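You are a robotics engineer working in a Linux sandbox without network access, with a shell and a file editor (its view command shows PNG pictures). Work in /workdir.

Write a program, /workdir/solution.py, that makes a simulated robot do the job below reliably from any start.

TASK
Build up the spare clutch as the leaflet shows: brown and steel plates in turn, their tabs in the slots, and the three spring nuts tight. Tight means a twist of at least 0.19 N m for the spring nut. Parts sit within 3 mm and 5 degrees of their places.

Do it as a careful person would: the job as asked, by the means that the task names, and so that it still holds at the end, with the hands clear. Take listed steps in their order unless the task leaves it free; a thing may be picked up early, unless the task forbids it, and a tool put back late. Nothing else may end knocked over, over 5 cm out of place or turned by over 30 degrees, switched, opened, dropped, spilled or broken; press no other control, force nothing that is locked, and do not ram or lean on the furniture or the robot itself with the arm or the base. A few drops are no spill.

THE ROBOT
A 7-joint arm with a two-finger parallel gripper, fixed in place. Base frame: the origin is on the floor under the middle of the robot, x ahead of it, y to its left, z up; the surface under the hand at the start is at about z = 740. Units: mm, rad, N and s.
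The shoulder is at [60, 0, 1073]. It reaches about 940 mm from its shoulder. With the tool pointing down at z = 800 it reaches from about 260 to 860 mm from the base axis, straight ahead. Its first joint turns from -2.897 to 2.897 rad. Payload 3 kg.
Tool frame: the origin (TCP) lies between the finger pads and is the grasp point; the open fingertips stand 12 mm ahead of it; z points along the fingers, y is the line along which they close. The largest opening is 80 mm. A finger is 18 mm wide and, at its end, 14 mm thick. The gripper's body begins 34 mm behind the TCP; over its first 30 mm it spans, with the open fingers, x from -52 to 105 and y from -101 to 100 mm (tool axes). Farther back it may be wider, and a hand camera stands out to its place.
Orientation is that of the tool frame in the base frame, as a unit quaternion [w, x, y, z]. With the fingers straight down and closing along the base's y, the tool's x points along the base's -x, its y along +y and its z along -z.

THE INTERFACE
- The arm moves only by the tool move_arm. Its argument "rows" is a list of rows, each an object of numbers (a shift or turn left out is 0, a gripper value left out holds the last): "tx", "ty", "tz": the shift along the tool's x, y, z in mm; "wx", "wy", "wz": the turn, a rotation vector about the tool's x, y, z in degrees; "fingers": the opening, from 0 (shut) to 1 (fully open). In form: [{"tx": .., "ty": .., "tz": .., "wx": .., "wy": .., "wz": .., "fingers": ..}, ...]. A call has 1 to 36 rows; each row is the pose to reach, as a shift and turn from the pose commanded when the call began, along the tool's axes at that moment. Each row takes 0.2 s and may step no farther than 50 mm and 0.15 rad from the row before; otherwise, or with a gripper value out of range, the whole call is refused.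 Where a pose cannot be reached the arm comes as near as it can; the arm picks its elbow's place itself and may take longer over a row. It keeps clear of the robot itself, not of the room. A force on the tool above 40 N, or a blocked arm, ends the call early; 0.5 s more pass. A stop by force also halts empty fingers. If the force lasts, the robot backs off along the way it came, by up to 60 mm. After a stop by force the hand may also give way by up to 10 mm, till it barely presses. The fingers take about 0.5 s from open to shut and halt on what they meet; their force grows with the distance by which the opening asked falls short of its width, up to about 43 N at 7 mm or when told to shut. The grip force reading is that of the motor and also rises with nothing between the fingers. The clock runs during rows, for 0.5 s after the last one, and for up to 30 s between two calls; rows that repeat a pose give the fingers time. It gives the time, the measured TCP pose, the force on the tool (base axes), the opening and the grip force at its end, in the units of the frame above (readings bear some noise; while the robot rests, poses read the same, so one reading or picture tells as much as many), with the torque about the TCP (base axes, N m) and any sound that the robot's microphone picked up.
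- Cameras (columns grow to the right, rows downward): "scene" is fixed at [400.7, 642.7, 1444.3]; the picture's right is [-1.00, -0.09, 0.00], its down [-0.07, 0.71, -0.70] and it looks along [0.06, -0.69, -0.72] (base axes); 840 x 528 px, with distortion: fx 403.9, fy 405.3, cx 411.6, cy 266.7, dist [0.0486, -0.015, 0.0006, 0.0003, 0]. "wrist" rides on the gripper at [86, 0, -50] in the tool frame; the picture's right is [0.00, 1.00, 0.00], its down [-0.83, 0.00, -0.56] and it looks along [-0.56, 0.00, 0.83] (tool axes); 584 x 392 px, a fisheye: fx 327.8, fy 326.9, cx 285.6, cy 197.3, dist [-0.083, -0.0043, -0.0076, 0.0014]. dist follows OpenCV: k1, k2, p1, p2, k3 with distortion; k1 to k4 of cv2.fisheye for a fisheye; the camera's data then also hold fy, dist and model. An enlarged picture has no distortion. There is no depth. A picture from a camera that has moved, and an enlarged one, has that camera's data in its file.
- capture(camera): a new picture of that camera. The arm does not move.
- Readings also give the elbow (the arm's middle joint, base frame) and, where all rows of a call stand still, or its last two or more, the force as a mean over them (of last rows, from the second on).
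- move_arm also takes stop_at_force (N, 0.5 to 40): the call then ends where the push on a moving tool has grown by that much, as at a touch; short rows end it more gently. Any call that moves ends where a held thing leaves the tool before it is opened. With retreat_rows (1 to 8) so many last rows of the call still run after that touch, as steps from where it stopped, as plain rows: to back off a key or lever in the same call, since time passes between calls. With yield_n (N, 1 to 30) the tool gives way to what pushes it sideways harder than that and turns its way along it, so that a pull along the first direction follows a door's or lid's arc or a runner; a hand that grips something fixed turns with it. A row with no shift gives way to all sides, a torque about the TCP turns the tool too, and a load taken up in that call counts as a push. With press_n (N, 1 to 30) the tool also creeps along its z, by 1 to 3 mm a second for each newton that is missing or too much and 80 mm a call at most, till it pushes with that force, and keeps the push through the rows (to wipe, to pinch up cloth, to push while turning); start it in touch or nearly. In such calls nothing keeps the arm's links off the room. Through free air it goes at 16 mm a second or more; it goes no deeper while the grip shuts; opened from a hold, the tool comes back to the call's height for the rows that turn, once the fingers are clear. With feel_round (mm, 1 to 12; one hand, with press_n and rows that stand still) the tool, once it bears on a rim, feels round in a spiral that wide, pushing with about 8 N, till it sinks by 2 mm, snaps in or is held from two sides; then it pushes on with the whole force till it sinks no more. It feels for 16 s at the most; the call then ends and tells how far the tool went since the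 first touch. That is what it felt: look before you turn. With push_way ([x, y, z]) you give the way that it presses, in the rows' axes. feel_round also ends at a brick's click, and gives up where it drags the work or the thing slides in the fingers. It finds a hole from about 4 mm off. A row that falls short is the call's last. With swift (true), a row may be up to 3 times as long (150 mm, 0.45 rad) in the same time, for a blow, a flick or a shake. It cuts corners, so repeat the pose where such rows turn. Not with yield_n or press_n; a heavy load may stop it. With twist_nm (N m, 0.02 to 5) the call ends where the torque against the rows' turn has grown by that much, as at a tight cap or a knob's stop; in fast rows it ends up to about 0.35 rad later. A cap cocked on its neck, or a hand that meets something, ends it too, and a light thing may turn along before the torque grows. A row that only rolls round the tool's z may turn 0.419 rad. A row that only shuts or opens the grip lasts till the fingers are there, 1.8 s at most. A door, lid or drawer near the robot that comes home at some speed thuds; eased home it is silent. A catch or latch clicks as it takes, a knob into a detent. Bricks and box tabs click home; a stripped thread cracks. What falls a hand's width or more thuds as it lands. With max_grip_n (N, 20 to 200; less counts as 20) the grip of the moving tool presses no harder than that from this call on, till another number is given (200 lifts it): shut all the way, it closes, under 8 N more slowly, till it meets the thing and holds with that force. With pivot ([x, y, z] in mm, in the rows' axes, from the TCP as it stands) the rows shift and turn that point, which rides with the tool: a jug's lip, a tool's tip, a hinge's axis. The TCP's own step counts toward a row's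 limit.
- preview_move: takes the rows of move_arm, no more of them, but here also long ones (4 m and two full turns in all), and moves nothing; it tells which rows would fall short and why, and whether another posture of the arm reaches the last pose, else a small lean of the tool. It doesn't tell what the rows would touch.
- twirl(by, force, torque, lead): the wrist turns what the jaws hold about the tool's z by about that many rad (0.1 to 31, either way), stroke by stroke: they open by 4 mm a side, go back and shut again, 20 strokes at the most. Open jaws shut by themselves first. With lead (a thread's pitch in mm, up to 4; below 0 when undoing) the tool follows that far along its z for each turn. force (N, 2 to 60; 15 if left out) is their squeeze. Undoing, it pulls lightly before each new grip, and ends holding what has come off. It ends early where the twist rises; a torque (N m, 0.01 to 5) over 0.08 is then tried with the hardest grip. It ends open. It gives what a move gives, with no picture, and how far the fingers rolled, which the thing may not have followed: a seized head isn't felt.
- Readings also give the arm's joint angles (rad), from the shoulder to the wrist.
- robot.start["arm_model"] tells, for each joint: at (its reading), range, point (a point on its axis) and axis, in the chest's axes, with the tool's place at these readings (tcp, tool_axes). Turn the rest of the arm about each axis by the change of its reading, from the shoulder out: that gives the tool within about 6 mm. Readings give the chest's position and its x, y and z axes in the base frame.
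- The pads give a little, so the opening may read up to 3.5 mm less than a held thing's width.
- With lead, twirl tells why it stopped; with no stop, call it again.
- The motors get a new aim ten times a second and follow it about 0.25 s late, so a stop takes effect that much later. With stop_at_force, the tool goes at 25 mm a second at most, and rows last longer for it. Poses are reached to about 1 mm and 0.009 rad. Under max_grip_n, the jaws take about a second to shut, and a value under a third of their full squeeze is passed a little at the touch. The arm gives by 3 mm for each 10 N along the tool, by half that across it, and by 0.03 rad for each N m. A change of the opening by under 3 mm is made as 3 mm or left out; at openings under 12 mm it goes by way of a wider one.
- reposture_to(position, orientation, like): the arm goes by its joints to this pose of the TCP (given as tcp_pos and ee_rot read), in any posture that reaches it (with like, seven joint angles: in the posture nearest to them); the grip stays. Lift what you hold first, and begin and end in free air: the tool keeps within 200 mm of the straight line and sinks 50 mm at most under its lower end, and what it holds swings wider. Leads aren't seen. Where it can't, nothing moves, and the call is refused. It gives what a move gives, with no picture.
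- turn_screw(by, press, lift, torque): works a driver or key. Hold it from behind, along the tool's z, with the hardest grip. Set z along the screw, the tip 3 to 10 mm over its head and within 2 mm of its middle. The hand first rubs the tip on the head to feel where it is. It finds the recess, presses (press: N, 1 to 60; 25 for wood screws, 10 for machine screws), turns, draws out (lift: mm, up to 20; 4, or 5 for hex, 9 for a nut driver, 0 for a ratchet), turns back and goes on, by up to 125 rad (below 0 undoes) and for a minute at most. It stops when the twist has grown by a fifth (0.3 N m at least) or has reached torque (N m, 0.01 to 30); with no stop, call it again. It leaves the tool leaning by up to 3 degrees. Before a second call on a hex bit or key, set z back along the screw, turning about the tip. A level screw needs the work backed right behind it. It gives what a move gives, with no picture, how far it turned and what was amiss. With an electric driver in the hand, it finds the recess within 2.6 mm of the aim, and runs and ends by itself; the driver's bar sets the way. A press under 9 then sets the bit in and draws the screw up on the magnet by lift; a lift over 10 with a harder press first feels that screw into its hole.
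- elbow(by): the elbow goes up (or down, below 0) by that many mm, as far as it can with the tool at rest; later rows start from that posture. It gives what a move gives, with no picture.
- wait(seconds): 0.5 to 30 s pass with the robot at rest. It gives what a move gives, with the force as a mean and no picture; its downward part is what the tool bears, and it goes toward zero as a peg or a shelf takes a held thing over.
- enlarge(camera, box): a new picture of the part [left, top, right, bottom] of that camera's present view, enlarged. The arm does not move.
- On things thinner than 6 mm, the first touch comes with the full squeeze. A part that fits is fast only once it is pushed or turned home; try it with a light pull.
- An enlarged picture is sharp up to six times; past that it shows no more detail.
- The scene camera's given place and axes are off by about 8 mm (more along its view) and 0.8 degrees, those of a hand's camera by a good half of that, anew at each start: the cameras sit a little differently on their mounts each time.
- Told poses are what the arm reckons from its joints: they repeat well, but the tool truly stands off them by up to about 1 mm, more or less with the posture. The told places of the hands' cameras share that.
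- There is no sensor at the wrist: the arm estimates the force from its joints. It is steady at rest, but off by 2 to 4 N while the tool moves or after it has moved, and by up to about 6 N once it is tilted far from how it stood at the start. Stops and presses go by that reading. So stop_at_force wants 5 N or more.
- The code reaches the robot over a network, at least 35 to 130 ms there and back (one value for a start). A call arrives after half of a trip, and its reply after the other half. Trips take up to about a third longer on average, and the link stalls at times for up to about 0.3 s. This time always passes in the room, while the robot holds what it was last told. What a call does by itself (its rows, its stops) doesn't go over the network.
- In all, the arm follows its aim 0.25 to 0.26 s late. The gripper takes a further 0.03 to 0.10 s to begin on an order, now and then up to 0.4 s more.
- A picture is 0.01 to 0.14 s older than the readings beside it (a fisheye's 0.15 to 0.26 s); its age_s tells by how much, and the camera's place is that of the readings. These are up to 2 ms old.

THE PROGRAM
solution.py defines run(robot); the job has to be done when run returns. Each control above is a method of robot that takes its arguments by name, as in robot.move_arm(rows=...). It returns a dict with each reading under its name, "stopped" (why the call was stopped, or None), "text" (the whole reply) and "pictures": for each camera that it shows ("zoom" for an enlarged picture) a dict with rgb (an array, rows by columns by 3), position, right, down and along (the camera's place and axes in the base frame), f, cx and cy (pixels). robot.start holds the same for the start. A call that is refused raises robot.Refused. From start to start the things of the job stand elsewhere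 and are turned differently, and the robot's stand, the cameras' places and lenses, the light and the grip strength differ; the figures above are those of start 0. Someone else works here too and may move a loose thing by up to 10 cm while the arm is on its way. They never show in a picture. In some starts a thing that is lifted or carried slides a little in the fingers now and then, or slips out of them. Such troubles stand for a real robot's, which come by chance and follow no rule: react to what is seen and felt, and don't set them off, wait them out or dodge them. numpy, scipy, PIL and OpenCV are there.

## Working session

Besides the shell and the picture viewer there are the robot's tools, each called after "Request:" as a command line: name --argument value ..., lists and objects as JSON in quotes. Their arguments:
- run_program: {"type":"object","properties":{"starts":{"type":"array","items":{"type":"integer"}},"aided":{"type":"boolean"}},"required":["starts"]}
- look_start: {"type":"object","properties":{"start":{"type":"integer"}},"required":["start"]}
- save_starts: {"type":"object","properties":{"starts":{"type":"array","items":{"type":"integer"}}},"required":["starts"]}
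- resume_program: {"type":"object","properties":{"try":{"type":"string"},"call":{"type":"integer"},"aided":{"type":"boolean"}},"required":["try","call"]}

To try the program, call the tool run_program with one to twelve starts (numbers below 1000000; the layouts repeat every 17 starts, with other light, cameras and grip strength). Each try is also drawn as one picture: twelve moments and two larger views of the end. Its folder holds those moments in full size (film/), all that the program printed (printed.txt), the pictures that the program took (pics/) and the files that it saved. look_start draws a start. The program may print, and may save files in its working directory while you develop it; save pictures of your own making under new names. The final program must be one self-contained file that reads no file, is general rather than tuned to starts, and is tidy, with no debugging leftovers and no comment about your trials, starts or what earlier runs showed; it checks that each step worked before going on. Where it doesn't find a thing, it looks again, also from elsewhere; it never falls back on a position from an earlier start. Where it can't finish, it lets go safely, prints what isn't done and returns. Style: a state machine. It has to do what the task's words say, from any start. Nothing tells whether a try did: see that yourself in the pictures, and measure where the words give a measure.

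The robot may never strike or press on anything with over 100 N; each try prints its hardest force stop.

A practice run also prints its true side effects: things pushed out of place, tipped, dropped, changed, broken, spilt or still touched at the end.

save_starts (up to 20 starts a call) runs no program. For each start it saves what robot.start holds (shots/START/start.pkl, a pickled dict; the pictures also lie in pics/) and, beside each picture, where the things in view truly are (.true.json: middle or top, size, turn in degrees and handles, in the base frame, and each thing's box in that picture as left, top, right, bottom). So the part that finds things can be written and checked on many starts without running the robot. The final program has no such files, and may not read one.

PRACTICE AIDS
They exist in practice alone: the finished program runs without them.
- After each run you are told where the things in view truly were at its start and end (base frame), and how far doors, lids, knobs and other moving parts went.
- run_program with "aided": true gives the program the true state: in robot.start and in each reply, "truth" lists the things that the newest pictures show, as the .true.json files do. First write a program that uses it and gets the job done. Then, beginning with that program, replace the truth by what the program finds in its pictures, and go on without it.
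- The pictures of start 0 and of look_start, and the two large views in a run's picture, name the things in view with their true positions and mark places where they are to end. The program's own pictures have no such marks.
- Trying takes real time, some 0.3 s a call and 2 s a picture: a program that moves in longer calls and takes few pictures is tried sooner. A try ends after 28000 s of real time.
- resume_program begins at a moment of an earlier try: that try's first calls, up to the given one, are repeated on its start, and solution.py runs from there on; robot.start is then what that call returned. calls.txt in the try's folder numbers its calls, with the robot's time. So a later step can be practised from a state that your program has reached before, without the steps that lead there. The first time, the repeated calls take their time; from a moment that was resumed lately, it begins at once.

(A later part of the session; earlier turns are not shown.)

```bash
cd /workdir; cat src/90_job.py src/95_dev.py src/85_nuts.py
```

```text
# ----------------------------------------------------------------------------------------------
# The job, as a state machine: each state is a method that gives the next state
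# ----------------------------------------------------------------------------------------------

MOST_SETBACKS = 8       # in any one step of the leaflet
MOST_TRIES = 14         # picks or rounds of screwing in any one step


class Job:
    def __init__(self, robot):
        self.bench = Bench(robot)
        self.part = None                # the loose part that is being dealt with
        self.plan = None                # the grip on it and the tool's pose for that
        self.snug = self.tight = 0      # how many nuts are screwed down by hand, and how many tightened
        self.home = None                # the pose at which the nut driver lay before it was taken
        self.places = []                # lists of points still to be searched for a missing part
        self.lost = []                  # parts that were not where they were thought to be
        self.setback, self.failed = None, None
        self.counts = collections.Counter()

    @property
    def step(self):
        """The part that is to be fitted next, at its seat; after the last one, the nut driver."""
        return (STEPS + [Thing(DRIVER, self.home)])[len(self.bench.fitted)]

    def count(self, what):
        """Counts an event of the present step, and tells how often it has happened."""
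        key = what, len(self.bench.fitted), self.snug, self.tight
        self.counts[key] += 1
        return self.counts[key]

    def run(self):
        state = self.calibrate
        state = resume(self, state)  # DEV
        while state is not None:
            trace(self, state)  # DEV
            try:
                inject(self, state)  # DEV
                state = state()
            except (Setback, self.bench.robot.Refused) as setback:
                print("Setback: %s." % setback)
                if state == self.give_up:
                    return
                if state != self.recover:
                    self.setback, self.failed = setback, state
                state = self.recover if self.count("setback") <= MOST_SETBACKS else self.give_up

    def calibrate(self):
        calibrate_eye(self.bench, first_sight(self.bench))
        return self.map

    def map(self):
        map_bench(self.bench)
        return self.survey

    def survey(self):
        """Looks over both boards and round them for all loose things."""
        bench = self.bench
        plates = look_over(bench, lattice(bench, bench.plate_board.position, (-75, 75)))
        springs = look_over(bench, lattice(bench, bench.spring_board.position, (-175, 0, 175)))
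        bench.plate_board, bench.spring_board = (
            Thing(board.shape, refine(board.shape, views, board.frame, (3, 3, 1, 0.1, 0.1, 1), (3, 2, 1.5, 1, 0.7, 0.5))[0])
            for board, views in ((bench.plate_board, plates), (bench.spring_board, springs)))
        bench.loose = []
        take_stock(bench, plates + springs, self.phantoms())
        return self.choose

    def phantoms(self):
        """What was twice taken for a part at the same place, and was none."""
        return [a for a, b in itertools.combinations(self.lost, 2) if np.linalg.norm(a.position - b.position) < 8]

    def rummage(self):
        """Looks in and on the basket for what is missing."""
        bench = self.bench
        for shape in set(missing(bench)) - {DRIVER}:
            part = rummage(bench, shape, self.phantoms())
            if part and shape is self.step.shape and as_fitted(bench, self.step, part.frame) and self.count("found") < 3:
                self.places = []
                return self.check
            bench.loose += [part] * bool(part)
        return self.search

    def search(self):
        """Looks at the next of the places where a missing part may be."""
        if not self.places or not set(missing(self.bench)) - ({DRIVER} - {self.step.shape}):
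            self.places = []
            return self.choose
        take_stock(self.bench, look_over(self.bench, self.places.pop(0)), self.phantoms())
        return self.search

    def widen_search(self):
        """Tries in turn the boards, and the basket with the whole table."""
        bench = self.bench
        attempt = self.count("search")
        if attempt > 4:
            return self.give_up
        if attempt % 2:
            return self.survey
        rows = [[apply(bench.table.frame, (x, y, 0)) for x in np.arange(80 - bench.table.half[0], 150, 150)]
                for y in np.arange(90 - bench.table.half[1], bench.table.half[1], 165)]
        self.places = [a + b[::-1] for a, b in zip(rows[::2], rows[1::2] + [[]])]
        return self.rummage

    def choose(self):
        bench = self.bench
        if sum(part.shape is NUT for part in bench.fitted) > self.snug:
            return self.screw
        parts = [part for part in bench.loose if part.shape is self.step.shape]
        if not parts:
            return self.widen_search
        self.part = min(parts, key=lambda part: flat_distance(part.position, bench.basket.position))
        return self.inspect

    def inspect(self):
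        bench = self.bench
        if self.count("try") > MOST_TRIES:
            return self.give_up
        part = inspect(bench, self.part)
        bench.loose[bench.loose.index(self.part)] = self.part = part
        return self.plan_driver if part.shape is DRIVER else self.plan_part

    def plan_part(self):
        bench, part = self.bench, self.part
        others = [other for other in bench.loose if other is not part and other.shape is not DRIVER]
        for other in others:
            if lies_on(other, part):
                self.part = other
                return self.inspect
        self.plan = plan_to_fit(bench, part, self.step) if part.shape is self.step.shape else None
        if self.plan:
            return self.pick_to_fit
        self.plan = plan_to_lay(bench, part, tilt_of(part.frame) - 25)
        if self.plan:
            return self.pick_to_park
        # It cannot be set right from where it lies: it is carried or pushed elsewhere, the one way if not the other.
        ways = [(plan_to_lay, self.pick_to_park), (plan_nudge, self.nudge)]
        for plan, state in ways[::-1 if is_small(part.shape) and self.count("shift") % 3 == 0 else 1]:
            self.plan = plan(bench, part)
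            if self.plan:
                return state
        raise Lost("there is no way to take the %s" % part.shape.name)

    def nudge(self):
        index = self.bench.loose.index(self.part)
        self.bench.loose[index] = self.part = nudge(self.bench, self.part, *self.plan)
        return self.inspect

    def pick_to_fit(self):
        pick(self.bench, self.part, *self.plan)
        return self.fit

    def pick_to_park(self):
        pick(self.bench, self.part, *self.plan)
        return self.park

    def park(self):
        self.part = park(self.bench)
        return self.inspect if self.part.shape is self.step.shape else self.choose

    def fit(self):
        return self.check if bring_to_seat(self.bench, self.step) else self.park

    def check(self):
        part = check_seated(self.bench, self.step)
        if part is None:
            raise Setback("the %s is not in its seat" % self.step.shape.name)
        self.bench.fitted.append(part)
        return self.choose

    def screw(self):
        bench, arm = self.bench, self.bench.arm
        if self.count("try") > MOST_TRIES:
            return self.give_up
        height, corner = sight_nut(bench, self.snug)
        seated = height < NUT_SEAT + 0.8
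        grip_nut(bench, self.snug, height, corner, 60 if seated else STROKE / 2)
        if not seated:
            run_down(arm, 4)
        elif snug(arm):
            self.snug += 1
        arm.fingers(NUT_OPENING)
        lift_off(bench, 20)
        return self.choose

    def plan_driver(self):
        if self.tight == len(STUDS):
            off, askew = misfit(DRIVER, self.home, self.part.frame)
            print('      driver off %.1f askew %.1f' % (off, askew))  # DEV
            if off < 35 and askew < 20:
                return self.finish
        self.plan = plan_pick(self.bench, self.part, [(0.0, grip) for grip in grips_of(DRIVER)], lambda grip: 0.0)
        if self.plan is None:
            raise Lost("there is no way to take the nut driver")
        return self.pick_driver

    def pick_driver(self):
        pick(self.bench, self.part, *self.plan)
        if self.home is None:
            self.home = self.part.frame
        return self.right_driver if self.tight < len(STUDS) else self.lay_driver

    def right_driver(self):
        right_driver(self.bench)
        return self.tighten

    def tighten(self):
        bench, attempt = self.bench, self.count("socket")
        if attempt > MOST_TRIES:
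            return self.give_up
        idle = set_socket(bench, self.tight, polar(0.6 * (attempt > 2), 137 * attempt))
        self.tight += int(drive(bench, self.tight, idle))
        return self.tighten if self.tight < len(STUDS) else self.lay_driver

    def lay_driver(self):
        self.part = lay_driver(self.bench, self.home)
        return self.inspect

    def recover(self):
        """Gets the hand clear after a setback, and decides where to take up the work."""
        bench, arm = self.bench, self.bench.arm
        arm.wait()
        if self.failed in (self.calibrate, self.map):
            return self.failed
        if self.failed == self.screw:
            arm.fingers(NUT_OPENING)
        dropped = bench.held is not None and not holds(bench)
        if dropped:
            where, bench.held = apply(arm.pose, bench.held.position), None
        bench.unwind(100)
        lowest = apply(arm.pose, bench.carried_points())[:, 2].min()
        lift_off(bench, max(5.0, bench.table.height + BASKET_FLOOR + STUD_TOP + 18 - lowest))
        if isinstance(self.setback, BasketLost):
            if bench.held is not None and bench.held.shape in RINGS + (COVER,):
                park(bench)
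            find_basket_again(bench)
        if bench.held is not None and bench.held.shape is DRIVER:
            if self.failed != self.tighten:
                return self.lay_driver
            return self.right_driver if isinstance(self.setback, DriverAskew) else self.tighten
        if bench.held is not None:
            return self.fit if self.failed in (self.pick_to_fit, self.fit) and self.count("refit") < 4 else self.park
        if isinstance(self.setback, Lost):
            bench.loose.remove(self.part)
            self.lost.append(self.part)
            where = self.part.position
        elif self.failed == self.check:
            where = bench.basket.position
        elif not dropped:
            return self.choose
        self.places = [lattice(bench, where, (-45, 45)), lattice(bench, where, (-150, 0, 150))]
        return self.rummage if flat_distance(where, bench.basket.position) < 110 else self.search

    def finish(self):
        lift_off(self.bench, 120)
        print("The clutch is built and its three nuts are tight; the nut driver is back in its place.")

    def give_up(self):
        bench = self.bench
        left = [step.shape.name for step in STEPS[len(bench.fitted):]]
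        print("Not done: %d of 3 nuts are tight; still to be fitted: %s.%s" % (
            self.tight, ", ".join(left) or "nothing", "" if self.home is None else " The nut driver may be out of place."))
        with contextlib.suppress(Setback, bench.robot.Refused):
            if holds(bench) and bench.held.shape is DRIVER:
                lay_driver(bench, self.home)
            elif holds(bench):
                park(bench)
        if holds(bench):
            bench.arm.feel(raised(bench.arm.pose, bench.table.height - bench.arm.position[2]), TOUCH, 4.0)
        let_go(bench)


def run(robot):
    robot = Dev(robot)  # DEV
    try:  # DEV
        Job(robot).run()
    finally:  # DEV
        robot.save()  # DEV


import pickle, time, os
np.set_printoptions(precision=2, suppress=True, linewidth=200)
VERBOSE = False
RESUME = None
INJECT = None
LOG = dict(views=[], states=[], fits=[], calls=[])
_view_of = Eye.view_of
def view_of(self, picture):
    v = _view_of(self, picture); v.number = len(LOG['views'])
    LOG['views'].append(dict(lens=v.lens, camera=v.camera, tool=v.tool, gap=v.gap, cast=v.cast, call=Dev.calls, truth=Dev.truth,
                             jpg=cv2.imencode('.jpg', np.asarray(picture['rgb'])[..., ::-1], [cv2.IMWRITE_JPEG_QUALITY, 97, cv2.IMWRITE_JPEG_SAMPLING_FACTOR, cv2.IMWRITE_JPEG_SAMPLING_FACTOR_444])[1]))
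    return v
Eye.view_of = view_of
class Dev:
    calls = 0; truth = None; now = 0
    def __init__(s, robot):
        s._r = robot; s.start = robot.start; s.Refused = robot.Refused
        if RESUME: s.start = dict(RESUME['start'], pictures={'wrist': dict(rgb=np.zeros((2, 2, 3)), position=(0, 0, 0), right=(1, 0, 0), down=(0, 1, 0), along=(0, 0, 1))})
    def __getattr__(s, n):
        f = getattr(s._r, n)
        def g(**kw):
            try: r = f(**kw)
            except s._r.Refused as e: print('   !! refused', n, str(e)[:400]); raise
            Dev.calls += 1; Dev.now = r.get('time', Dev.now)
            if r.get('pictures'): Dev.truth = r.get('truth')
            LOG['calls'].append((n, kw, {k: v for k, v in r.items() if k not in ('pictures',)}))
            for l in r['text'].split('\n'):
                if any(w in l for w in ('sound', 'heard', 'thud', 'click', 'crack', 'left the tool', 'fell short')): print('   !!', Dev.calls, n, l[:200])
            return r
        return g
    def save(s):
        LOG['start'] = {k: v for k, v in s.start.items() if k != 'pictures'}
        pickle.dump(LOG, open('log.pkl', 'wb'))
TRUE_NAME = {'pusher': 'pusher', 'spring': 'red', 'nut': 'spring nut', 'pressure plate': 'pressure', 'brown plate': 'brown', 'steel plate': 'steel', 'basket': 'basket', 'nut driver': 'driver', 'socket': 'none'}
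def debug(tag, views, items, quality, cover=None):
    shape, frame = items[0]; text = ''
    truth = LOG['views'][views[-1].number]['truth']
    if truth:
        mid = apply(frame, sum(shape.bounds) / 2 if shape is not BASKET else (0, 0, 1))
        c = [t for t in truth if TRUE_NAME[shape.name] in t['name'] and 'board' not in t['name']]
        if c:
            t = min(c, key=lambda t: np.linalg.norm(mid - t['centre'])); text = 'err %s tilt %s yaw %s' % ((mid - t['centre']).round(1), t['tilt'], t['yaw'])
    LOG['fits'].append((tag, [v.number for v in views], shape.name, frame, quality, [visible_edges(shape, frame, v, cover)[0].astype(np.float32) for v in views]))
    print('    #%d %s %s v%d q %.2f %s tilt %.1f yaw %.1f %s' % (len(LOG['fits']) - 1, tag, shape.name, views[-1].number, quality, frame[:3, 3].round(1), tilt_of(frame), heading(frame[:, 0]), text))
def trace(job, state):
    b = job.bench; pack = lambda t: None if t is None else (t.shape.name, t.frame)
    LOG['states'].append(dict(state=state.__name__, call=Dev.calls, views=len(LOG['views']), mount=b.eye.mount, cast=b.eye.cast, lens=b.eye.lens, size=b.eye.size, table=b.table and (b.table.frame, b.table.half),
        fixed=[pack(t) for t in (b.basket, b.leaflet, b.plate_board, b.spring_board)], loose=[pack(t) for t in b.loose], fitted=[pack(t) for t in b.fitted], held=pack(b.held), held_width=b.held_width, part=pack(job.part), tight=job.tight, snug=job.snug, home=job.home, reply={k: v for k, v in b.arm.reply.items() if k != 'pictures'}))
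    if state.__name__ != 'choose': print('[%d] %s step %d call %d t %.0f cpu %.0f' % (len(LOG['states']) - 1, state.__name__, len(b.fitted), Dev.calls, Dev.now, time.process_time()))
def inject(job, state):
    if INJECT: INJECT(job, state)
def resume(job, state):
    if RESUME is None: return state
    st, b = RESUME['state'], job.bench
    shapes = {x.name: x for x in list(LOOKS) + [BASKET, LEAFLET, PLATE_BOARD, SPRING_BOARD]}; un = lambda t: t and Thing(shapes[t[0]], t[1] @ pose(rotation=turn(y=-87.6)) if t[0] == 'nut driver' and abs(t[1][2, 2]) > 0.99 and 'snug' not in st else t[1])
    b.eye.mount, b.eye.cast, b.eye.lens, b.eye.size = st['mount'], st['cast'], st['lens'], st['size']
    b.table = Table(*st['table']); b.basket, b.leaflet, b.plate_board, b.spring_board = map(un, st['fixed'])
    b.loose, b.fitted, b.held, b.held_width = list(map(un, st['loose'])), list(map(un, st['fitted'])), un(st['held']), st['held_width']
    b.basket = Thing(BASKET, pose(b.basket.position, turn(z=heading(b.basket.frame[:, 0]))))
    job.part = st['part'] and next((t for t in b.loose if np.allclose(t.frame, st['part'][1])), un(st['part'])); job.snug, job.tight, job.home = (st['snug'], st['tight'], st['home']) if 'snug' in st else (st['tight'], 0, None)
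    Dev.calls = st['call']; b.arm.wait()
    return getattr(job, RESUME.get('to') or st['state'])
# ----------------------------------------------------------------------------------------------
# Screwing the nuts down
# ----------------------------------------------------------------------------------------------

STROKE = 240.0          # a multiple of 60 degrees, so that the pads meet flats again
NUT_OPENING = 18.0
SEATED_TWIST, MOST_TWIST = 0.3, 0.55


def stud_frame(bench, index):
    return bench.basket.frame @ pose(STUDS[index])


def sight_nut(bench, index):
    """Looks at a nut on its stud from just above. Gives its height over the basket's floor, and the
    heading of one of its corners."""
    foot = stud_frame(bench, index)
    above = raised(pose(foot[:3, 3], hand_rotation(bench.bearing(foot[:3, 3]) + YAW_MIDDLE)), STUD_TOP + 42)
    bench.travel(above, NUT_OPENING)
    sight_basket(bench)
    foot = stud_frame(bench, index)
    view = bench.eye.zoom(foot[:3, 3] + 43 * UP, 20)
    frames = [foot @ pose(height * UP, turn(z=spin)) for height in np.arange(34.0, 47.0) for spin in range(0, 60, 6)]
    cover = within([bench.basket])
    fits = [refine(NUT, [view], frame, (0.2, 0.2, 2, 0.5, 0.5, 5), (0.7, 0.5, 0.3, 0.2), cover)
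            for _, frame in search(NUT, view, frames, 0.4, 0.4, 4)]
    frame, quality = max(fits, key=lambda fit: fit[1])
    debug('nut', [view], [(NUT, frame)], quality, cover)  # DEV
    print('      nut at', (inverse(foot) @ frame)[:3, 3].round(2), 'yaw %.1f' % wrap(heading(frame[:, 0]), 60))  # DEV
    if quality < 0.4:
        raise Setback("the nut is not to be made out on its stud")
    return frame[2, 3] - foot[2, 3], heading(frame[:, 0])


def grip_nut(bench, index, height, corner, lead):
    """Takes the nut by two flats, with the wrist this far round from the middle of its range."""
    arm, foot = bench.arm, stud_frame(bench, index)[:3, 3]
    yaw = bench.bearing(foot) + YAW_MIDDLE + lead
    tool = pose(foot + (height + FLANGE_TOP + 1.8 + FINGERTIP) * UP, hand_rotation(yaw + wrap(corner - yaw, 60)))
    arm.go(raised(tool, 14), NUT_OPENING)
    arm.feel(tool, TOUCH)
    if arm.position[2] > tool[2, 3] + 2.5:
        raise Setback("the fingers met something on their way to the nut")
    shut_on_nut(arm)


def shut_on_nut(arm):
    arm.fingers(0, max_grip_n=HARD_GRIP)
    if not -2.0 < arm.gap - HEX_FLATS < 2.5:
        raise Setback("the fingers missed the nut")


def run_down(arm, strokes):
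    """Turns the gripped nut stroke by stroke, till the twist rises."""
    for stroke in range(strokes):
        if stroke:
            arm.fingers(NUT_OPENING)
            arm.roll(-STROKE, 22.0)
            shut_on_nut(arm)
        if not arm.roll(STROKE, 16.0, twist_nm=SEATED_TWIST):
            return


def snug(arm):
    """Turns the gripped nut on till it stands against the hardest grip, so that its corners force the
    fingers apart. Tells whether that came about."""
    shut = arm.gap
    for _ in range(8):
        if not arm.roll(18.0, 3.0, twist_nm=MOST_TWIST) or arm.gap > shut + 0.45:
            return True
    return False
```

```bash
cd /workdir; cat src/40_vision.py; cat show.py; cat t23.py t24.py; ls runs | tail -20
```

```text
# ----------------------------------------------------------------------------------------------
# Pictures
# ----------------------------------------------------------------------------------------------

# Colours as (log red/green, log blue/green) under neutral light.
GREEN, WOOD, BLUE = (-0.34, -0.18), (0.17, -0.35), (-0.31, 0.29)


def camera_pose(picture):
    axes = np.array([picture["right"], picture["down"], picture["along"]]).T
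    return pose(picture["position"], Rotation.from_matrix(axes).as_matrix())


def lens_project(lens, local):
    """The pixels of points given in the camera's own frame."""
    k = lens.get("dist")
    if lens.get("model") == "fisheye":
        radius = np.hypot(local[..., 0], local[..., 1]) + 1e-9
        angle = np.arctan2(radius, local[..., 2])
        scale = angle * np.polyval([k[3], k[2], k[1], k[0], 1.0], angle ** 2) / radius
    else:
        scale = 1.0 / np.maximum(local[..., 2], 1e-3)
        if k is not None:
            square = np.minimum((local[..., 0] ** 2 + local[..., 1] ** 2) * scale ** 2, 3.0)
            scale = scale * (1.0 + k[0] * square + k[1] * square ** 2)
    return local[..., :2] * scale[..., None] * (lens["f"], lens.get("fy", lens["f"])) + (lens["cx"], lens["cy"])


def sample(image, pixels):
    pixels = np.clip(pixels, -1e4, 1e4).astype(np.float32)
    return cv2.remap(image, pixels[..., 0], pixels[..., 1], cv2.INTER_LINEAR, borderMode=cv2.BORDER_REPLICATE)


def chroma(rgb):
    logs = np.log(rgb + 4.0)
    return np.stack([logs[..., 0] - logs[..., 1], logs[..., 2] - logs[..., 1]], axis=-1)


def likeness(colours, colour, spread=0.12):
    return np.exp(-0.5 * (((colours - colour) / spread) ** 2).sum(axis=-1))


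def hand_hides(local, gap):
    """Which of these points, given in the tool's frame, lie within the fingers or the hand."""
    x, y, z = abs(local[..., 0]), abs(local[..., 1]) - gap / 2, local[..., 2]
    flare = np.clip(-6.0 - z, 0.0, 19.0) * 0.65
    finger = (x < 9.6 + flare / 7) & (y > -1.6) & (y < 14.8 + flare) & (z < FINGERTIP + 0.5)
    return finger | (x < 25) & (z < -33)


class Grid:
    """A square of cells on a level plane; columns run along x and rows along y."""

    def __init__(self, centre, half, cell):
        self.cell, self.z = cell, centre[2]
        self.count = 2 * math.ceil(half / cell) + 1
        self.corner = np.array(centre[:2], float) - cell * (self.count // 2)

    def point(self, column, row):
        return np.stack(np.broadcast_arrays(self.corner[0] + self.cell * column, self.corner[1] + self.cell * row,
                                            self.z), axis=-1)

    def points(self):
        return self.point(*np.meshgrid(np.arange(self.count), np.arange(self.count)))


class View:
    """A picture with the camera's pose, and for the hand's camera the tool's pose and opening."""

    def __init__(self, picture, camera, tool=None, gap=None, cast=(0.0, 0.0)):
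        self.lens = {key: value for key, value in picture.items() if key != "rgb"}
        self.rgb = np.asarray(picture["rgb"], np.float32)
        self.camera, self.tool, self.gap, self.cast = camera, tool, gap, np.array(cast)
        self.tones = cv2.GaussianBlur(16.0 * np.sqrt(self.rgb), (0, 0), 0.7)
        grain = np.median(np.linalg.norm(self.tones[::3, 2::3] - self.tones[::3, 1:-1:3], axis=-1))
        self.contrast = max(4.0, 2.5 * grain)

    def redness(self):
        red = chroma(cv2.GaussianBlur(self.rgb, (0, 0), 0.7))[..., 0] - np.float32(self.cast[0])
        return 30.0 * np.tanh((cv2.GaussianBlur(red, (0, 0), 0.7)[..., None] - 0.58) / 0.12) * np.ones(3, np.float32)

    @property
    def eye(self):
        return self.camera[:3, 3]

    def project(self, points):
        return lens_project(self.lens, (points - self.eye) @ self.camera[:3, :3])

    def pixels_per_mm(self, point):
        local = (point - self.eye) @ self.camera[:3, :3]
        return self.lens["f"] / math.sqrt(abs(local[2]) * np.linalg.norm(local))

    def shows(self, points, margin=4):
        """Which points lie within the picture and not behind the hand."""
        height, width = self.rgb.shape[:2]
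        pixels = self.project(points)
        shown = (pixels > margin).all(axis=-1) & (pixels < (width - 1 - margin, height - 1 - margin)).all(axis=-1)
        shown &= (points - self.eye) @ self.camera[:3, 2] > 1.0
        if self.tool is not None:
            eye = apply(inverse(self.tool), self.eye)
            ray = apply(inverse(self.tool), points) - eye
            for x in (9.5, 5.0, 0.0, -5.0, -9.5):
                share = (x - eye[0]) / np.minimum(ray[..., 0], -1e-6)
                shown &= (share > 1.0) | ~hand_hides(eye + ray * share[..., None], self.gap)
        return shown

    def flatten(self, image, grid):
        """The image as it falls on the grid's plane, and which cells the picture shows."""
        points = grid.points()
        blur = 0.45 * grid.cell * self.pixels_per_mm(points[grid.count // 2, grid.count // 2])
        if blur > 0.6:
            image = cv2.GaussianBlur(image, (0, 0), blur)
        return sample(image, self.project(points)), self.shows(points)

    def covered(self, grid, points, margin):
        """The cells of the grid that lie, to within the margin, behind one of these points."""
        mask = np.zeros((grid.count, grid.count), np.uint8)
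        cells = np.rint((self.onto_plane(points, grid.z)[:, :2] - grid.corner) / grid.cell).astype(int)
        cells = cells[((cells >= 0) & (cells < grid.count)).all(axis=1)]
        mask[cells[:, 1], cells[:, 0]] = 1
        return cv2.dilate(mask, np.ones((3, 3)), iterations=round(margin / grid.cell)) > 0

    def colours(self, grid):
        rgb, shown = self.flatten(self.rgb, grid)
        return chroma(rgb) - self.cast, shown

    def colours_at(self, points):
        return chroma(sample(cv2.blur(self.rgb, (3, 3)), self.project(points)[None])[0]) - self.cast

    def middle(self, z):
        """The point at this height that lies in the middle of the picture."""
        height, width = self.rgb.shape[:2]
        ray = ((width / 2 - self.lens["cx"]) / self.lens["f"], (height / 2 - self.lens["cy"]) / self.lens["f"], 1.0)
        return self.onto_plane(apply(self.camera, ray), z)

    def onto_plane(self, points, z):
        rays = points - self.eye
        return self.eye + rays * ((z - self.eye[2]) / rays[..., 2:])

    def balance(self):
        """Takes the colour cast from the green of the table."""
        colours = chroma(cv2.blur(self.rgb, (5, 5))[::3, ::3]).reshape(-1, 2)
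        green = np.array(GREEN) + (0.05, -0.08)
        for reach in (0.2, 0.14, 0.1, 0.07):
            near = np.linalg.norm(colours - green, axis=1) < reach
            if near.sum() < 300:
                return
            green = np.median(colours[near], axis=0)
        self.cast = green - GREEN


def visible_edges(shape, frame, view, cover=None):
    """The points and directions of the edges that the view shows of a shape at this pose.
    `cover` tells which points of the room lie within other things that may hide it."""
    edges = shape.seen_from(apply(inverse(frame), view.eye))
    points, directions = apply(frame, edges[:, :3]), edges[:, 3:] @ frame[:3, :3].T
    shown = view.shows(points)
    if cover is not None:
        steps = np.r_[0.8, 1.5, np.arange(2.5, min(125.0, 0.7 * math.dist(view.eye, frame[:3, 3])), 1.5)]
        shown &= ~cover(points[:, None] + unit(view.eye - points)[:, None] * steps[:, None]).any(axis=1)
    return points[shown], directions[shown]


def search(shape, view, frames, reach, cell, keep=1, known=()):
    """Slides the shape, from each of these poses, up to `reach` along x and y over the picture and
    scores how well the picture's edges, but for those of the `known` things, run along the shape's.
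    Gives the best (score, pose) pairs."""
    centre = frames[0][:3, 3]
    half = math.ceil(1.3 * shape.radius / cell) + 2
    grid = Grid(centre, reach + half * cell, cell)
    tones, shown = view.flatten(shape.tones(view), grid)
    for thing in known:
        points, directions = visible_edges(thing.shape, thing.frame, view)
        shown &= ~view.covered(grid, np.vstack([points + step * directions for step in np.arange(-2, 2.1, 0.5)]), cell)
    dx, dy = cv2.Sobel(tones, -1, 1, 0, scale=0.25), cv2.Sobel(tones, -1, 0, 1, scale=0.25)
    energy = (dx * dx + dy * dy).sum(axis=-1) + (1.5 * view.contrast) ** 2
    field = np.dstack([(dy * dy - dx * dx).sum(axis=-1), -2 * (dx * dy).sum(axis=-1)]) / energy[..., None]
    field = cv2.GaussianBlur((field * shown[..., None]).astype(np.float32), (0, 0), 0.7)
    found = []
    for frame in frames:
        edges = shape.seen_from(apply(inverse(frame), view.eye))
        points = apply(frame, edges[:, :3])
        flat = view.onto_plane(points, grid.z)
        along = view.onto_plane(points + 0.1 * edges[:, 3:] @ frame[:3, :3].T, grid.z) - flat
        double = 2 * np.arctan2(along[:, 1], along[:, 0])
        cells = np.clip(np.round((flat - centre)[:, :2] / cell).astype(int) + half, 0, 2 * half)
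        template = np.zeros((2 * half + 1, 2 * half + 1, 2), np.float32)
        np.add.at(template, (cells[:, 1], cells[:, 0]), np.c_[np.cos(double), np.sin(double)] / len(cells))
        scores = cv2.matchTemplate(field, template, cv2.TM_CCORR)
        row, column = np.unravel_index(scores.argmax(), scores.shape)
        found.append((float(scores.max()), shifted(frame, grid.point(column + half, row + half) - centre)))
    return sorted(found, key=lambda pair: -pair[0])[:keep]


def nearest_edges(view, tones, points, directions, spread):
    """For each edge sample, the picture's edge next to it: its offset along the sample's normal in
    pixels, how clear it is (0 to 1), and the normals."""
    pixels = view.project(points)
    along = unit(view.project(points + 0.1 * directions) - pixels)
    normals = np.c_[-along[:, 1], along[:, 0]]
    offsets = np.arange(-int(2.5 * spread) - 3, int(2.5 * spread) + 3.1, 0.5)
    across = pixels[:, None] + normals[:, None] * offsets[:, None]
    profile = sum(sample(tones, across + along[:, None] * step) for step in (-2, -1, 0, 1, 2)) / 5
    slope = np.linalg.norm(profile[:, 2:] - profile[:, :-2], axis=2)
    before, peak, after, offsets = slope[:, :-2], slope[:, 1:-1], slope[:, 2:], offsets[2:-2]
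    merit = (peak >= before) * (peak > after) * peak ** 2 / (peak ** 2 + view.contrast ** 2)
    merit = merit * np.exp(-0.5 * (offsets / spread) ** 2)
    best = np.arange(len(points)), merit.argmax(axis=1)
    bend = np.minimum(before[best] - 2 * peak[best] + after[best], -1e-6)
    return offsets[best[1]] + np.clip(0.25 * (before[best] - after[best]) / bend, -0.5, 0.5), merit[best], normals


def refine(shape, views, frame, slack, spreads=(1.5, 1.0, 0.7, 0.5, 0.3, 0.2), cover=None, axes=None):
    """Fits the shape's edges to the pictures, starting from `frame`. `slack` says how far the pose
    is expected to be off, along and about `axes` (the base's, if not given); `spreads` how far from
    each edge to look, round by round. Gives the pose and the share of edges that were found."""
    axes = np.eye(3) if axes is None else axes
    total, quality = np.zeros(6), 0.0
    for index, spread in enumerate(list(spreads) + [spreads[-1]]):
        if index % 3 == 0:
            local = [(apply(inverse(frame), points), directions @ frame[:3, :3])
                     for points, directions in (visible_edges(shape, frame, view, cover) for view in views)]
        normal_matrix = np.diag(1.0 / np.square(slack))
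        gradient, merits = -normal_matrix @ total, []
        for view, (points, directions) in zip(views, local):
            if len(points) < 8:
                continue
            points = apply(frame, points)
            pixels = max(1.0, spread * view.pixels_per_mm(frame[:3, 3]))
            offsets, merit, normals = nearest_edges(view, shape.tones(view), points, directions @ frame[:3, :3].T, pixels)
            slopes = np.stack([((view.project(points + 0.01 * axis) - view.project(points)) * normals).sum(axis=1)
                               for axis in axes.T], axis=1) / 0.01
            jacobian = np.c_[slopes, np.radians(np.cross((points - frame[:3, 3]) @ axes, slopes))]
            weights = merit / (2.0 + 0.5 * pixels) ** 2
            normal_matrix += jacobian.T @ (jacobian * weights[:, None])
            gradient += jacobian.T @ (offsets * weights)
            merits.append(merit)
        if not merits:
            return frame, 0.0
        step = np.linalg.solve(normal_matrix, gradient)
        total += step
        frame = pose(frame[:3, 3] + axes @ step[:3], turn(*(axes @ step[3:])) @ frame[:3, :3])
        quality = float(np.concatenate(merits).mean())
    return frame, quality


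class Eye:
    """The hand's camera and its pose on the tool."""

    def __init__(self, robot, arm):
        self.robot, self.arm = robot, arm
        picture = robot.start["pictures"]["wrist"]
        self.lens = {key: value for key, value in picture.items() if key != "rgb"}
        self.size = np.array(picture["rgb"].shape[1::-1])
        self.mount = inverse(arm.pose) @ camera_pose(picture)
        self.cast = np.zeros(2)

    def view_of(self, picture):
        return View(picture, self.arm.pose @ self.mount, self.arm.pose, self.arm.gap, self.cast)

    def whole(self):
        return self.view_of(self.robot.capture(camera="wrist")["pictures"]["wrist"])

    def zoom(self, centre, radius):
        """An enlarged picture of the ball of this radius about a point."""
        local = apply(inverse(self.arm.pose @ self.mount), centre)
        middle = np.clip(lens_project(self.lens, local), 20, self.size - 20)
        half = max(48.0, self.lens["f"] * math.atan(radius / np.linalg.norm(local)))
        box = np.r_[np.maximum(middle - half, 0), np.minimum(middle + half, self.size - 1)]
        reply = self.robot.enlarge(camera="wrist", box=[int(round(value)) for value in box])
        return self.view_of(reply["pictures"]["zoom"])

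    def aimed_at(self, point, distance, yaw, pitch=0.0, rise=0.0):
        """The tool pose at which the camera sees the point from that far, `rise` degrees above the
        middle of its picture."""
        rotation = hand_rotation(yaw, pitch)
        ray = rotation @ self.mount[:3, :3] @ turn(x=rise) @ UP
        return pose(point - distance * ray - rotation @ self.mount[:3, 3], rotation)


# python3 show.py RUN COLS SIZE fit#... | vN ; draws logged fits
from dev import *
import sys
def load_log(run):
    f=sorted(glob.glob(f'/workdir/runs/{run}*/log.pkl'))[-1]; return pickle.load(open(f,'rb'))
def view(L,i):
    d=L['views'][i]; v=S.View(dict(d['lens'],rgb=cv2.imdecode(d['jpg'],1)[...,::-1]),d['camera'],d['tool'],d['gap'],d['cast']); v.number=i; return v
SHAPES={x.name:x for x in list(S.LOOKS)+[S.BASKET,S.LEAFLET,S.PLATE_BOARD,S.SPRING_BOARD]}
def bench_at(L,k):
    st=L['states'][k]; b=S.Bench.__new__(S.Bench); un=lambda t: t and S.Thing(SHAPES[t[0]],t[1])
    b.arm=S.Arm.__new__(S.Arm); b.arm.kinematics=S.Kinematics(L['start']); b.arm.read(st['reply'])
    b.reaches,b.bearing=b.arm.kinematics.reaches,b.arm.kinematics.bearing
    b.eye=S.Eye.__new__(S.Eye); b.eye.arm=b.arm; b.eye.mount,b.eye.cast,b.eye.lens,b.eye.size=st['mount'],st['cast'],st['lens'],st['size']
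    b.table=S.Table(*st['table']); b.basket,b.leaflet,b.plate_board,b.spring_board=map(un,st['fixed'])
    b.loose,b.fitted,b.held,b.held_width=list(map(un,st['loose'])),list(map(un,st['fitted'])),un(st['held']),st['held_width']
    part=st['part'] and next((t for t in b.loose if np.allclose(t.frame,st['part'][1])),un(st['part']))
    return b,part
def label(im,t): cv2.putText(im,t,(5,int(im.shape[0]*.06)),0,im.shape[0]/700,(0,255,255),max(1,im.shape[0]//350)); return im
if __name__=='__main__':
    L=load_log(sys.argv[1]); ims=[]
    for a in sys.argv[4:]:
        if a[0]=='v':
            r=[int(x) for x in a[1:].split('-')]
            ims+=[label(bgr(view(L,i)),'v%d'%i) for i in range(r[0],r[-1]+1)]; continue
        tag,nums,name,frame,q,pts=L['fits'][int(a)]
        for i,P in zip(nums,pts):
            v=view(L,i); im=bgr(v)
            for p in v.project(P): cv2.circle(im,(int(p[0]*8),int(p[1]*8)),9,(0,255,255),-1,cv2.LINE_AA,3)
            ims.append(label(im,'#%s %s v%d q%.2f'%(a,tag,i,q)))
    mont(ims,'tmp/m.png',int(sys.argv[2]),int(sys.argv[3]),gain=False)
from show import *
import sys
L=load_log(sys.argv[1]); a,b=int(sys.argv[2]),int(sys.argv[3])
off=L['states'][0]['call']
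for i,(n,kw,r) in enumerate(L['calls']):
    c=i+1+off
    if a<=c<=b and 'tcp_pos' in r:
        w,x,y,z=r['ee_rot']; R=S.Rotation.from_quat([x,y,z,w]).as_matrix()
        extra=[l for l in r['text'].split('\n') if 'reach' in l or 'stopp' in l or 'sound' in l or 'short' in l]
        print(c,n,len(kw.get('rows',[])),{k:v for k,v in kw.items() if k!='rows'},np.round(r['tcp_pos'],1),'z',R[:,2].round(2),'yaw %.0f'%S.heading(-R[:,0]),'F',r['force'],'T',r['torque'],'gap',r['finger_gap'],r['grasp_force'],'J',np.round(r['joint angles'],2),extra if len(sys.argv)>4 else '')
from show import *
import sys
for r in sorted(glob.glob('runs/%s*'%sys.argv[1])):
    L=load_log(r.split('/')[-1]); st=L['states']; off=st[0]['call']
    for k,s in enumerate(st[:-1]):
        if s['state']!='tighten': continue
        n=st[k+1]
        if not n['held']: continue
        end=S.apply(n['held'][1],S.SOCKET_END); top=S.apply(n['fixed'][0][1],S.STUDS[s['tight']]+(0,0,44.9))
        rows=[]
        for name,kw,rep in L['calls'][s['call']-off:n['call']-off]:
            if 'press_n' in kw:
                w,x,y,z=rep['ee_rot']; P=S.pose(rep['tcp_pos'],S.Rotation.from_quat([x,y,z,w]).as_matrix()); rows.append(S.apply(P,end)-top)
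        if rows: print(r[-7:],k,n['state'][:4],' '.join('%.1f,%.1f%s'%(d[0],d[1],'*' if d[2]<-3 else '') for d in rows))
035_start38
035_start42
035_start43
035_start47
035_start49
035_start50
036_start34
036_start35
036_start36
036_start42
036_start43
036_start47
036_start49
036_start50
037_start49
038_start35
039_start35
040_start35
041_start35
042_start35
```

```bash
cd /workdir; cat runs/042_start35/printed.txt | cut -c1-260; python3 t24.py 042; python3 t24.py 037; grep -n "DRIVER\|SOCKET" src/30_shapes.py src/52_parts.py src/70_plan.py src/80_hands.py
```

```text
[0] right_driver step 13 call 693 t 1524 cpu 1
    #0 hanging nut driver v0 q 0.87 [555.9 138.7 925.1] tilt 43.2 yaw -52.0 err [ 0.9 -0.3  1.1] tilt 46 yaw -52.0
      hangs [139.6  -0.2 149.1] swing 43.1 gap 32.8 [ 2.3   0.17 -1.92  2.35  0.21  0.86 -2.  ]
    #1 hanging nut driver v1 q 0.85 [667.7 231.9 893.8] tilt 0.6 yaw -39.1 err [-0.3 -0.1  0.8] tilt 89 yaw -44.0
      hangs [136.9  -0.2 151.5] swing 42.1 gap 32.8 [ 0.1   0.72  0.14  1.27  0.48  1.65 -2.32]
      righted [-1.19 -0.61  3.67] [669.16 231.38 748.35] [669.5 232.  954.7]
    #2 hanging nut driver v2 q 0.39 [662.9 236.2 879.8] tilt 4.9 yaw -39.6 err [-14.1  10.2  -0.2] tilt 85 yaw -30.0
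      hangs [-18.2   0.  207.6] swing -5.0 gap 31.5 [ 0.37  0.41 -0.01  1.77  0.    0.96 -2.09]
[1] tighten step 13 call 704 t 1551 cpu 3
    #3 socket socket v3 q 0.35 [468.3 488.2 864.1] tilt 2.4 yaw -4.9 
      socket [-22.96   7.22 205.16] gap 31.5
Setback: the nut driver's socket is not to be made out.
[2] recover step 13 call 706 t 1557 cpu 4
[3] right_driver step 13 call 708 t 1560 cpu 4
    #4 hanging nut driver v4 q 0.43 [470.7 492.4 968.8] tilt 2.6 yaw -4.6 err [-12.3  -3.6  -1.2] tilt 85 yaw 3.0
      hangs [ -5.    7.2 206.4] swing -1.4 gap 31.5 [ 0.69  0.31  0.21  1.69 -0.07  1.15 -2.14]
[4] tighten step 13 call 710 t 1561 cpu 4
    #5 socket socket v5 q 0.77 [491.6 505.  864.4] tilt 5.2 yaw -5.1 
      socket [ 12.04  -3.17 207.25] gap 31.5
    #6 basket basket v6 q 0.86 [494.6 489.9 783.7] tilt 0.0 yaw 133.3 err [ 0.6 -0.1 -0.3] tilt 0 yaw -47.0
      touch idle 0.12 [0.46 0.08 1.25]
      sunk [1.4 1.4 1.4 1.4 2.5 2.4 2.3 2.2 2.2 2.3 2.1 2.1 2.1 2.2 2.2 7.2 7.2]
      twists [0.22 0.35 0.21 0.3  0.42 0.34] gap 31.5
[5] tighten step 13 call 746 t 1606 cpu 5
    #7 socket socket v7 q 0.79 [499.1 469.7 863.6] tilt 0.3 yaw -8.5 
      socket [ 10.14  -2.89 207.35] gap 31.5
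    #8 basket basket v8 q 0.80 [489.5 489.3 783.6] tilt 0.0 yaw 135.1 err [ 0.5 -0.7 -0.4] tilt 0 yaw -45.0
      touch idle 0.09 [-0.13 -0.08  1.9 ]
      sunk [ 2.   1.9  2.3  2.4 10.5 10.9]
      twists [0.2  0.23 0.23 0.37 0.46] gap 31.5
[6] tighten step 13 call 770 t 1642 cpu 7
    #9 socket socket v9 q 0.75 [504.1 504.6 863.6] tilt 0.4 yaw -6.8 
      socket [  9.18  -2.43 207.4 ] gap 31.5
    #10 basket basket v10 q 0.80 [489.8 489.3 783.7] tilt 0.0 yaw 135.1 err [ 0.8 -0.7 -0.3] tilt 0 yaw -45.0
      touch idle 0.06 [-0.07 -0.26  2.02]
      sunk [ 2.   2.   2.1  2.1  2.1  2.1  2.7  2.5  2.3  2.3  2.2  2.4  2.3  2.3  2.5  2.6  8.3 10.9]
      twists [0.2  0.29 0.39 0.19 0.37 0.38 0.43] gap 31.5
[7] lay_driver step 13 call 808 t 1691 cpu 8
      laid 0 46 short [ 0.1  0.3 -0.2] [ 1.8 -1.2  0.6] False
[8] inspect step 13 call 812 t 1709 cpu 8
    #11 inspect nut driver v12 q 0.66 [569.2 127.4 761.5] tilt 87.4 yaw 36.3 err [-0.8  0.4 -2.5] tilt 0 yaw -52.0
[9] plan_driver step 13 call 816 t 1720 cpu 14
      driver off 12.5 askew 0.3
[10] finish step 13 call 816 t 1720 cpu 14
The clutch is built and its three nuts are tight; the nut driver is back in its place.
start35 4 tigh -0.2,-0.5 -0.1,-1.0 0.0,-1.6 0.1,-1.8 -0.3,1.6 -0.5,1.7 -0.1,1.6 0.2,1.9 0.1,1.5 0.4,0.9 0.1,0.5 0.0,0.4 0.5,0.3 0.4,0.2 0.9,-0.2 1.2,-0.7* 1.5,-0.8*
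start35 5 tigh -0.0,-0.3 -0.3,-0.1 -0.1,0.6 -0.1,0.5 -0.2,0.5* -0.1,0.6*
start35 6 lay_ 0.9,0.0 1.1,0.2 1.9,0.1 2.1,-0.3 1.3,-0.2 1.2,-0.2 -0.7,0.8 -0.7,0.9 -0.6,0.8 -0.5,0.8 -0.4,1.0 -0.1,1.0 -0.4,-0.3 -0.4,-0.3 -0.5,-0.5 -0.2,-0.2 -2.1,-1.9* -1.8,-1.9*
start49 3 tigh 0.3,-0.0*
start49 13 tigh -0.2,-0.7*
start49 14 tigh 0.2,-0.5*
start49 15 lay_ -0.1,-0.4*
src/30_shapes.py:321:DRIVER_HALF, HANDLE_RADIUS, SOCKET_MIDDLE = 115.2, 16.4, -100.0
src/30_shapes.py:322:SOCKET_PROFILE = [(-DRIVER_HALF, 0), (-115.1, 7.0), (-114.6, 7.42), (-93.6, 7.42), (-87.4, 3.4), (-80, 3.4)]
src/30_shapes.py:323:SOCKET_RINGS = [-114.9, -93.6, -87.4]
src/30_shapes.py:324:DRIVER = Turned(
src/30_shapes.py:326:    SOCKET_PROFILE + [(8.2, 3.4), (8.6, 7.5), (10.8, 11.2), (14, 12.6), (17.8, 13.2), (26.8, 12.1), (32.8, 12.2), (53.8, 15.5),
src/30_shapes.py:327:                      (65.8, 16.1), (85.8, HANDLE_RADIUS), (105.8, 16.3), (110, 14.6), (113.5, 10.5), (115, 5), (DRIVER_HALF, 0)],
src/30_shapes.py:328:    SOCKET_RINGS + [32.5, 99.5])
src/30_shapes.py:329:SOCKET = Turned("socket", np.subtract(SOCKET_PROFILE, (SOCKET_MIDDLE, 0)), np.subtract(SOCKET_RINGS, SOCKET_MIDDLE))
src/52_parts.py:16:    DRIVER: Looks((0.2, -0.95), (0.14, 0.3), (0, 12), (87.6, 72, 100, 112), (0,)),
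src/52_parts.py:33:    yaws = (0,) if tilt % 180 == 0 else range(0, 360, step or (3 if shape is DRIVER else 20 if is_small(shape) else 60))
src/70_plan.py:18:GRIP_SYMMETRY = {BROWN: 60, STEEL: 60, COVER: 120, PUSHER: 15, SPRING: 15, NUT: 60, DRIVER: 4}
src/70_plan.py:53:    if shape is DRIVER:
src/70_plan.py:77:    elif shape is DRIVER:
src/80_hands.py:32:    radius, distance, slant = (26, 150, 28) if is_small(shape) else (135, 260, 15) if shape is DRIVER else (78, 200, 20)
src/80_hands.py:69:    if arm.position[2] > tool[2, 3] + (4.5 if shape in (COVER, DRIVER) else 2.5):
```

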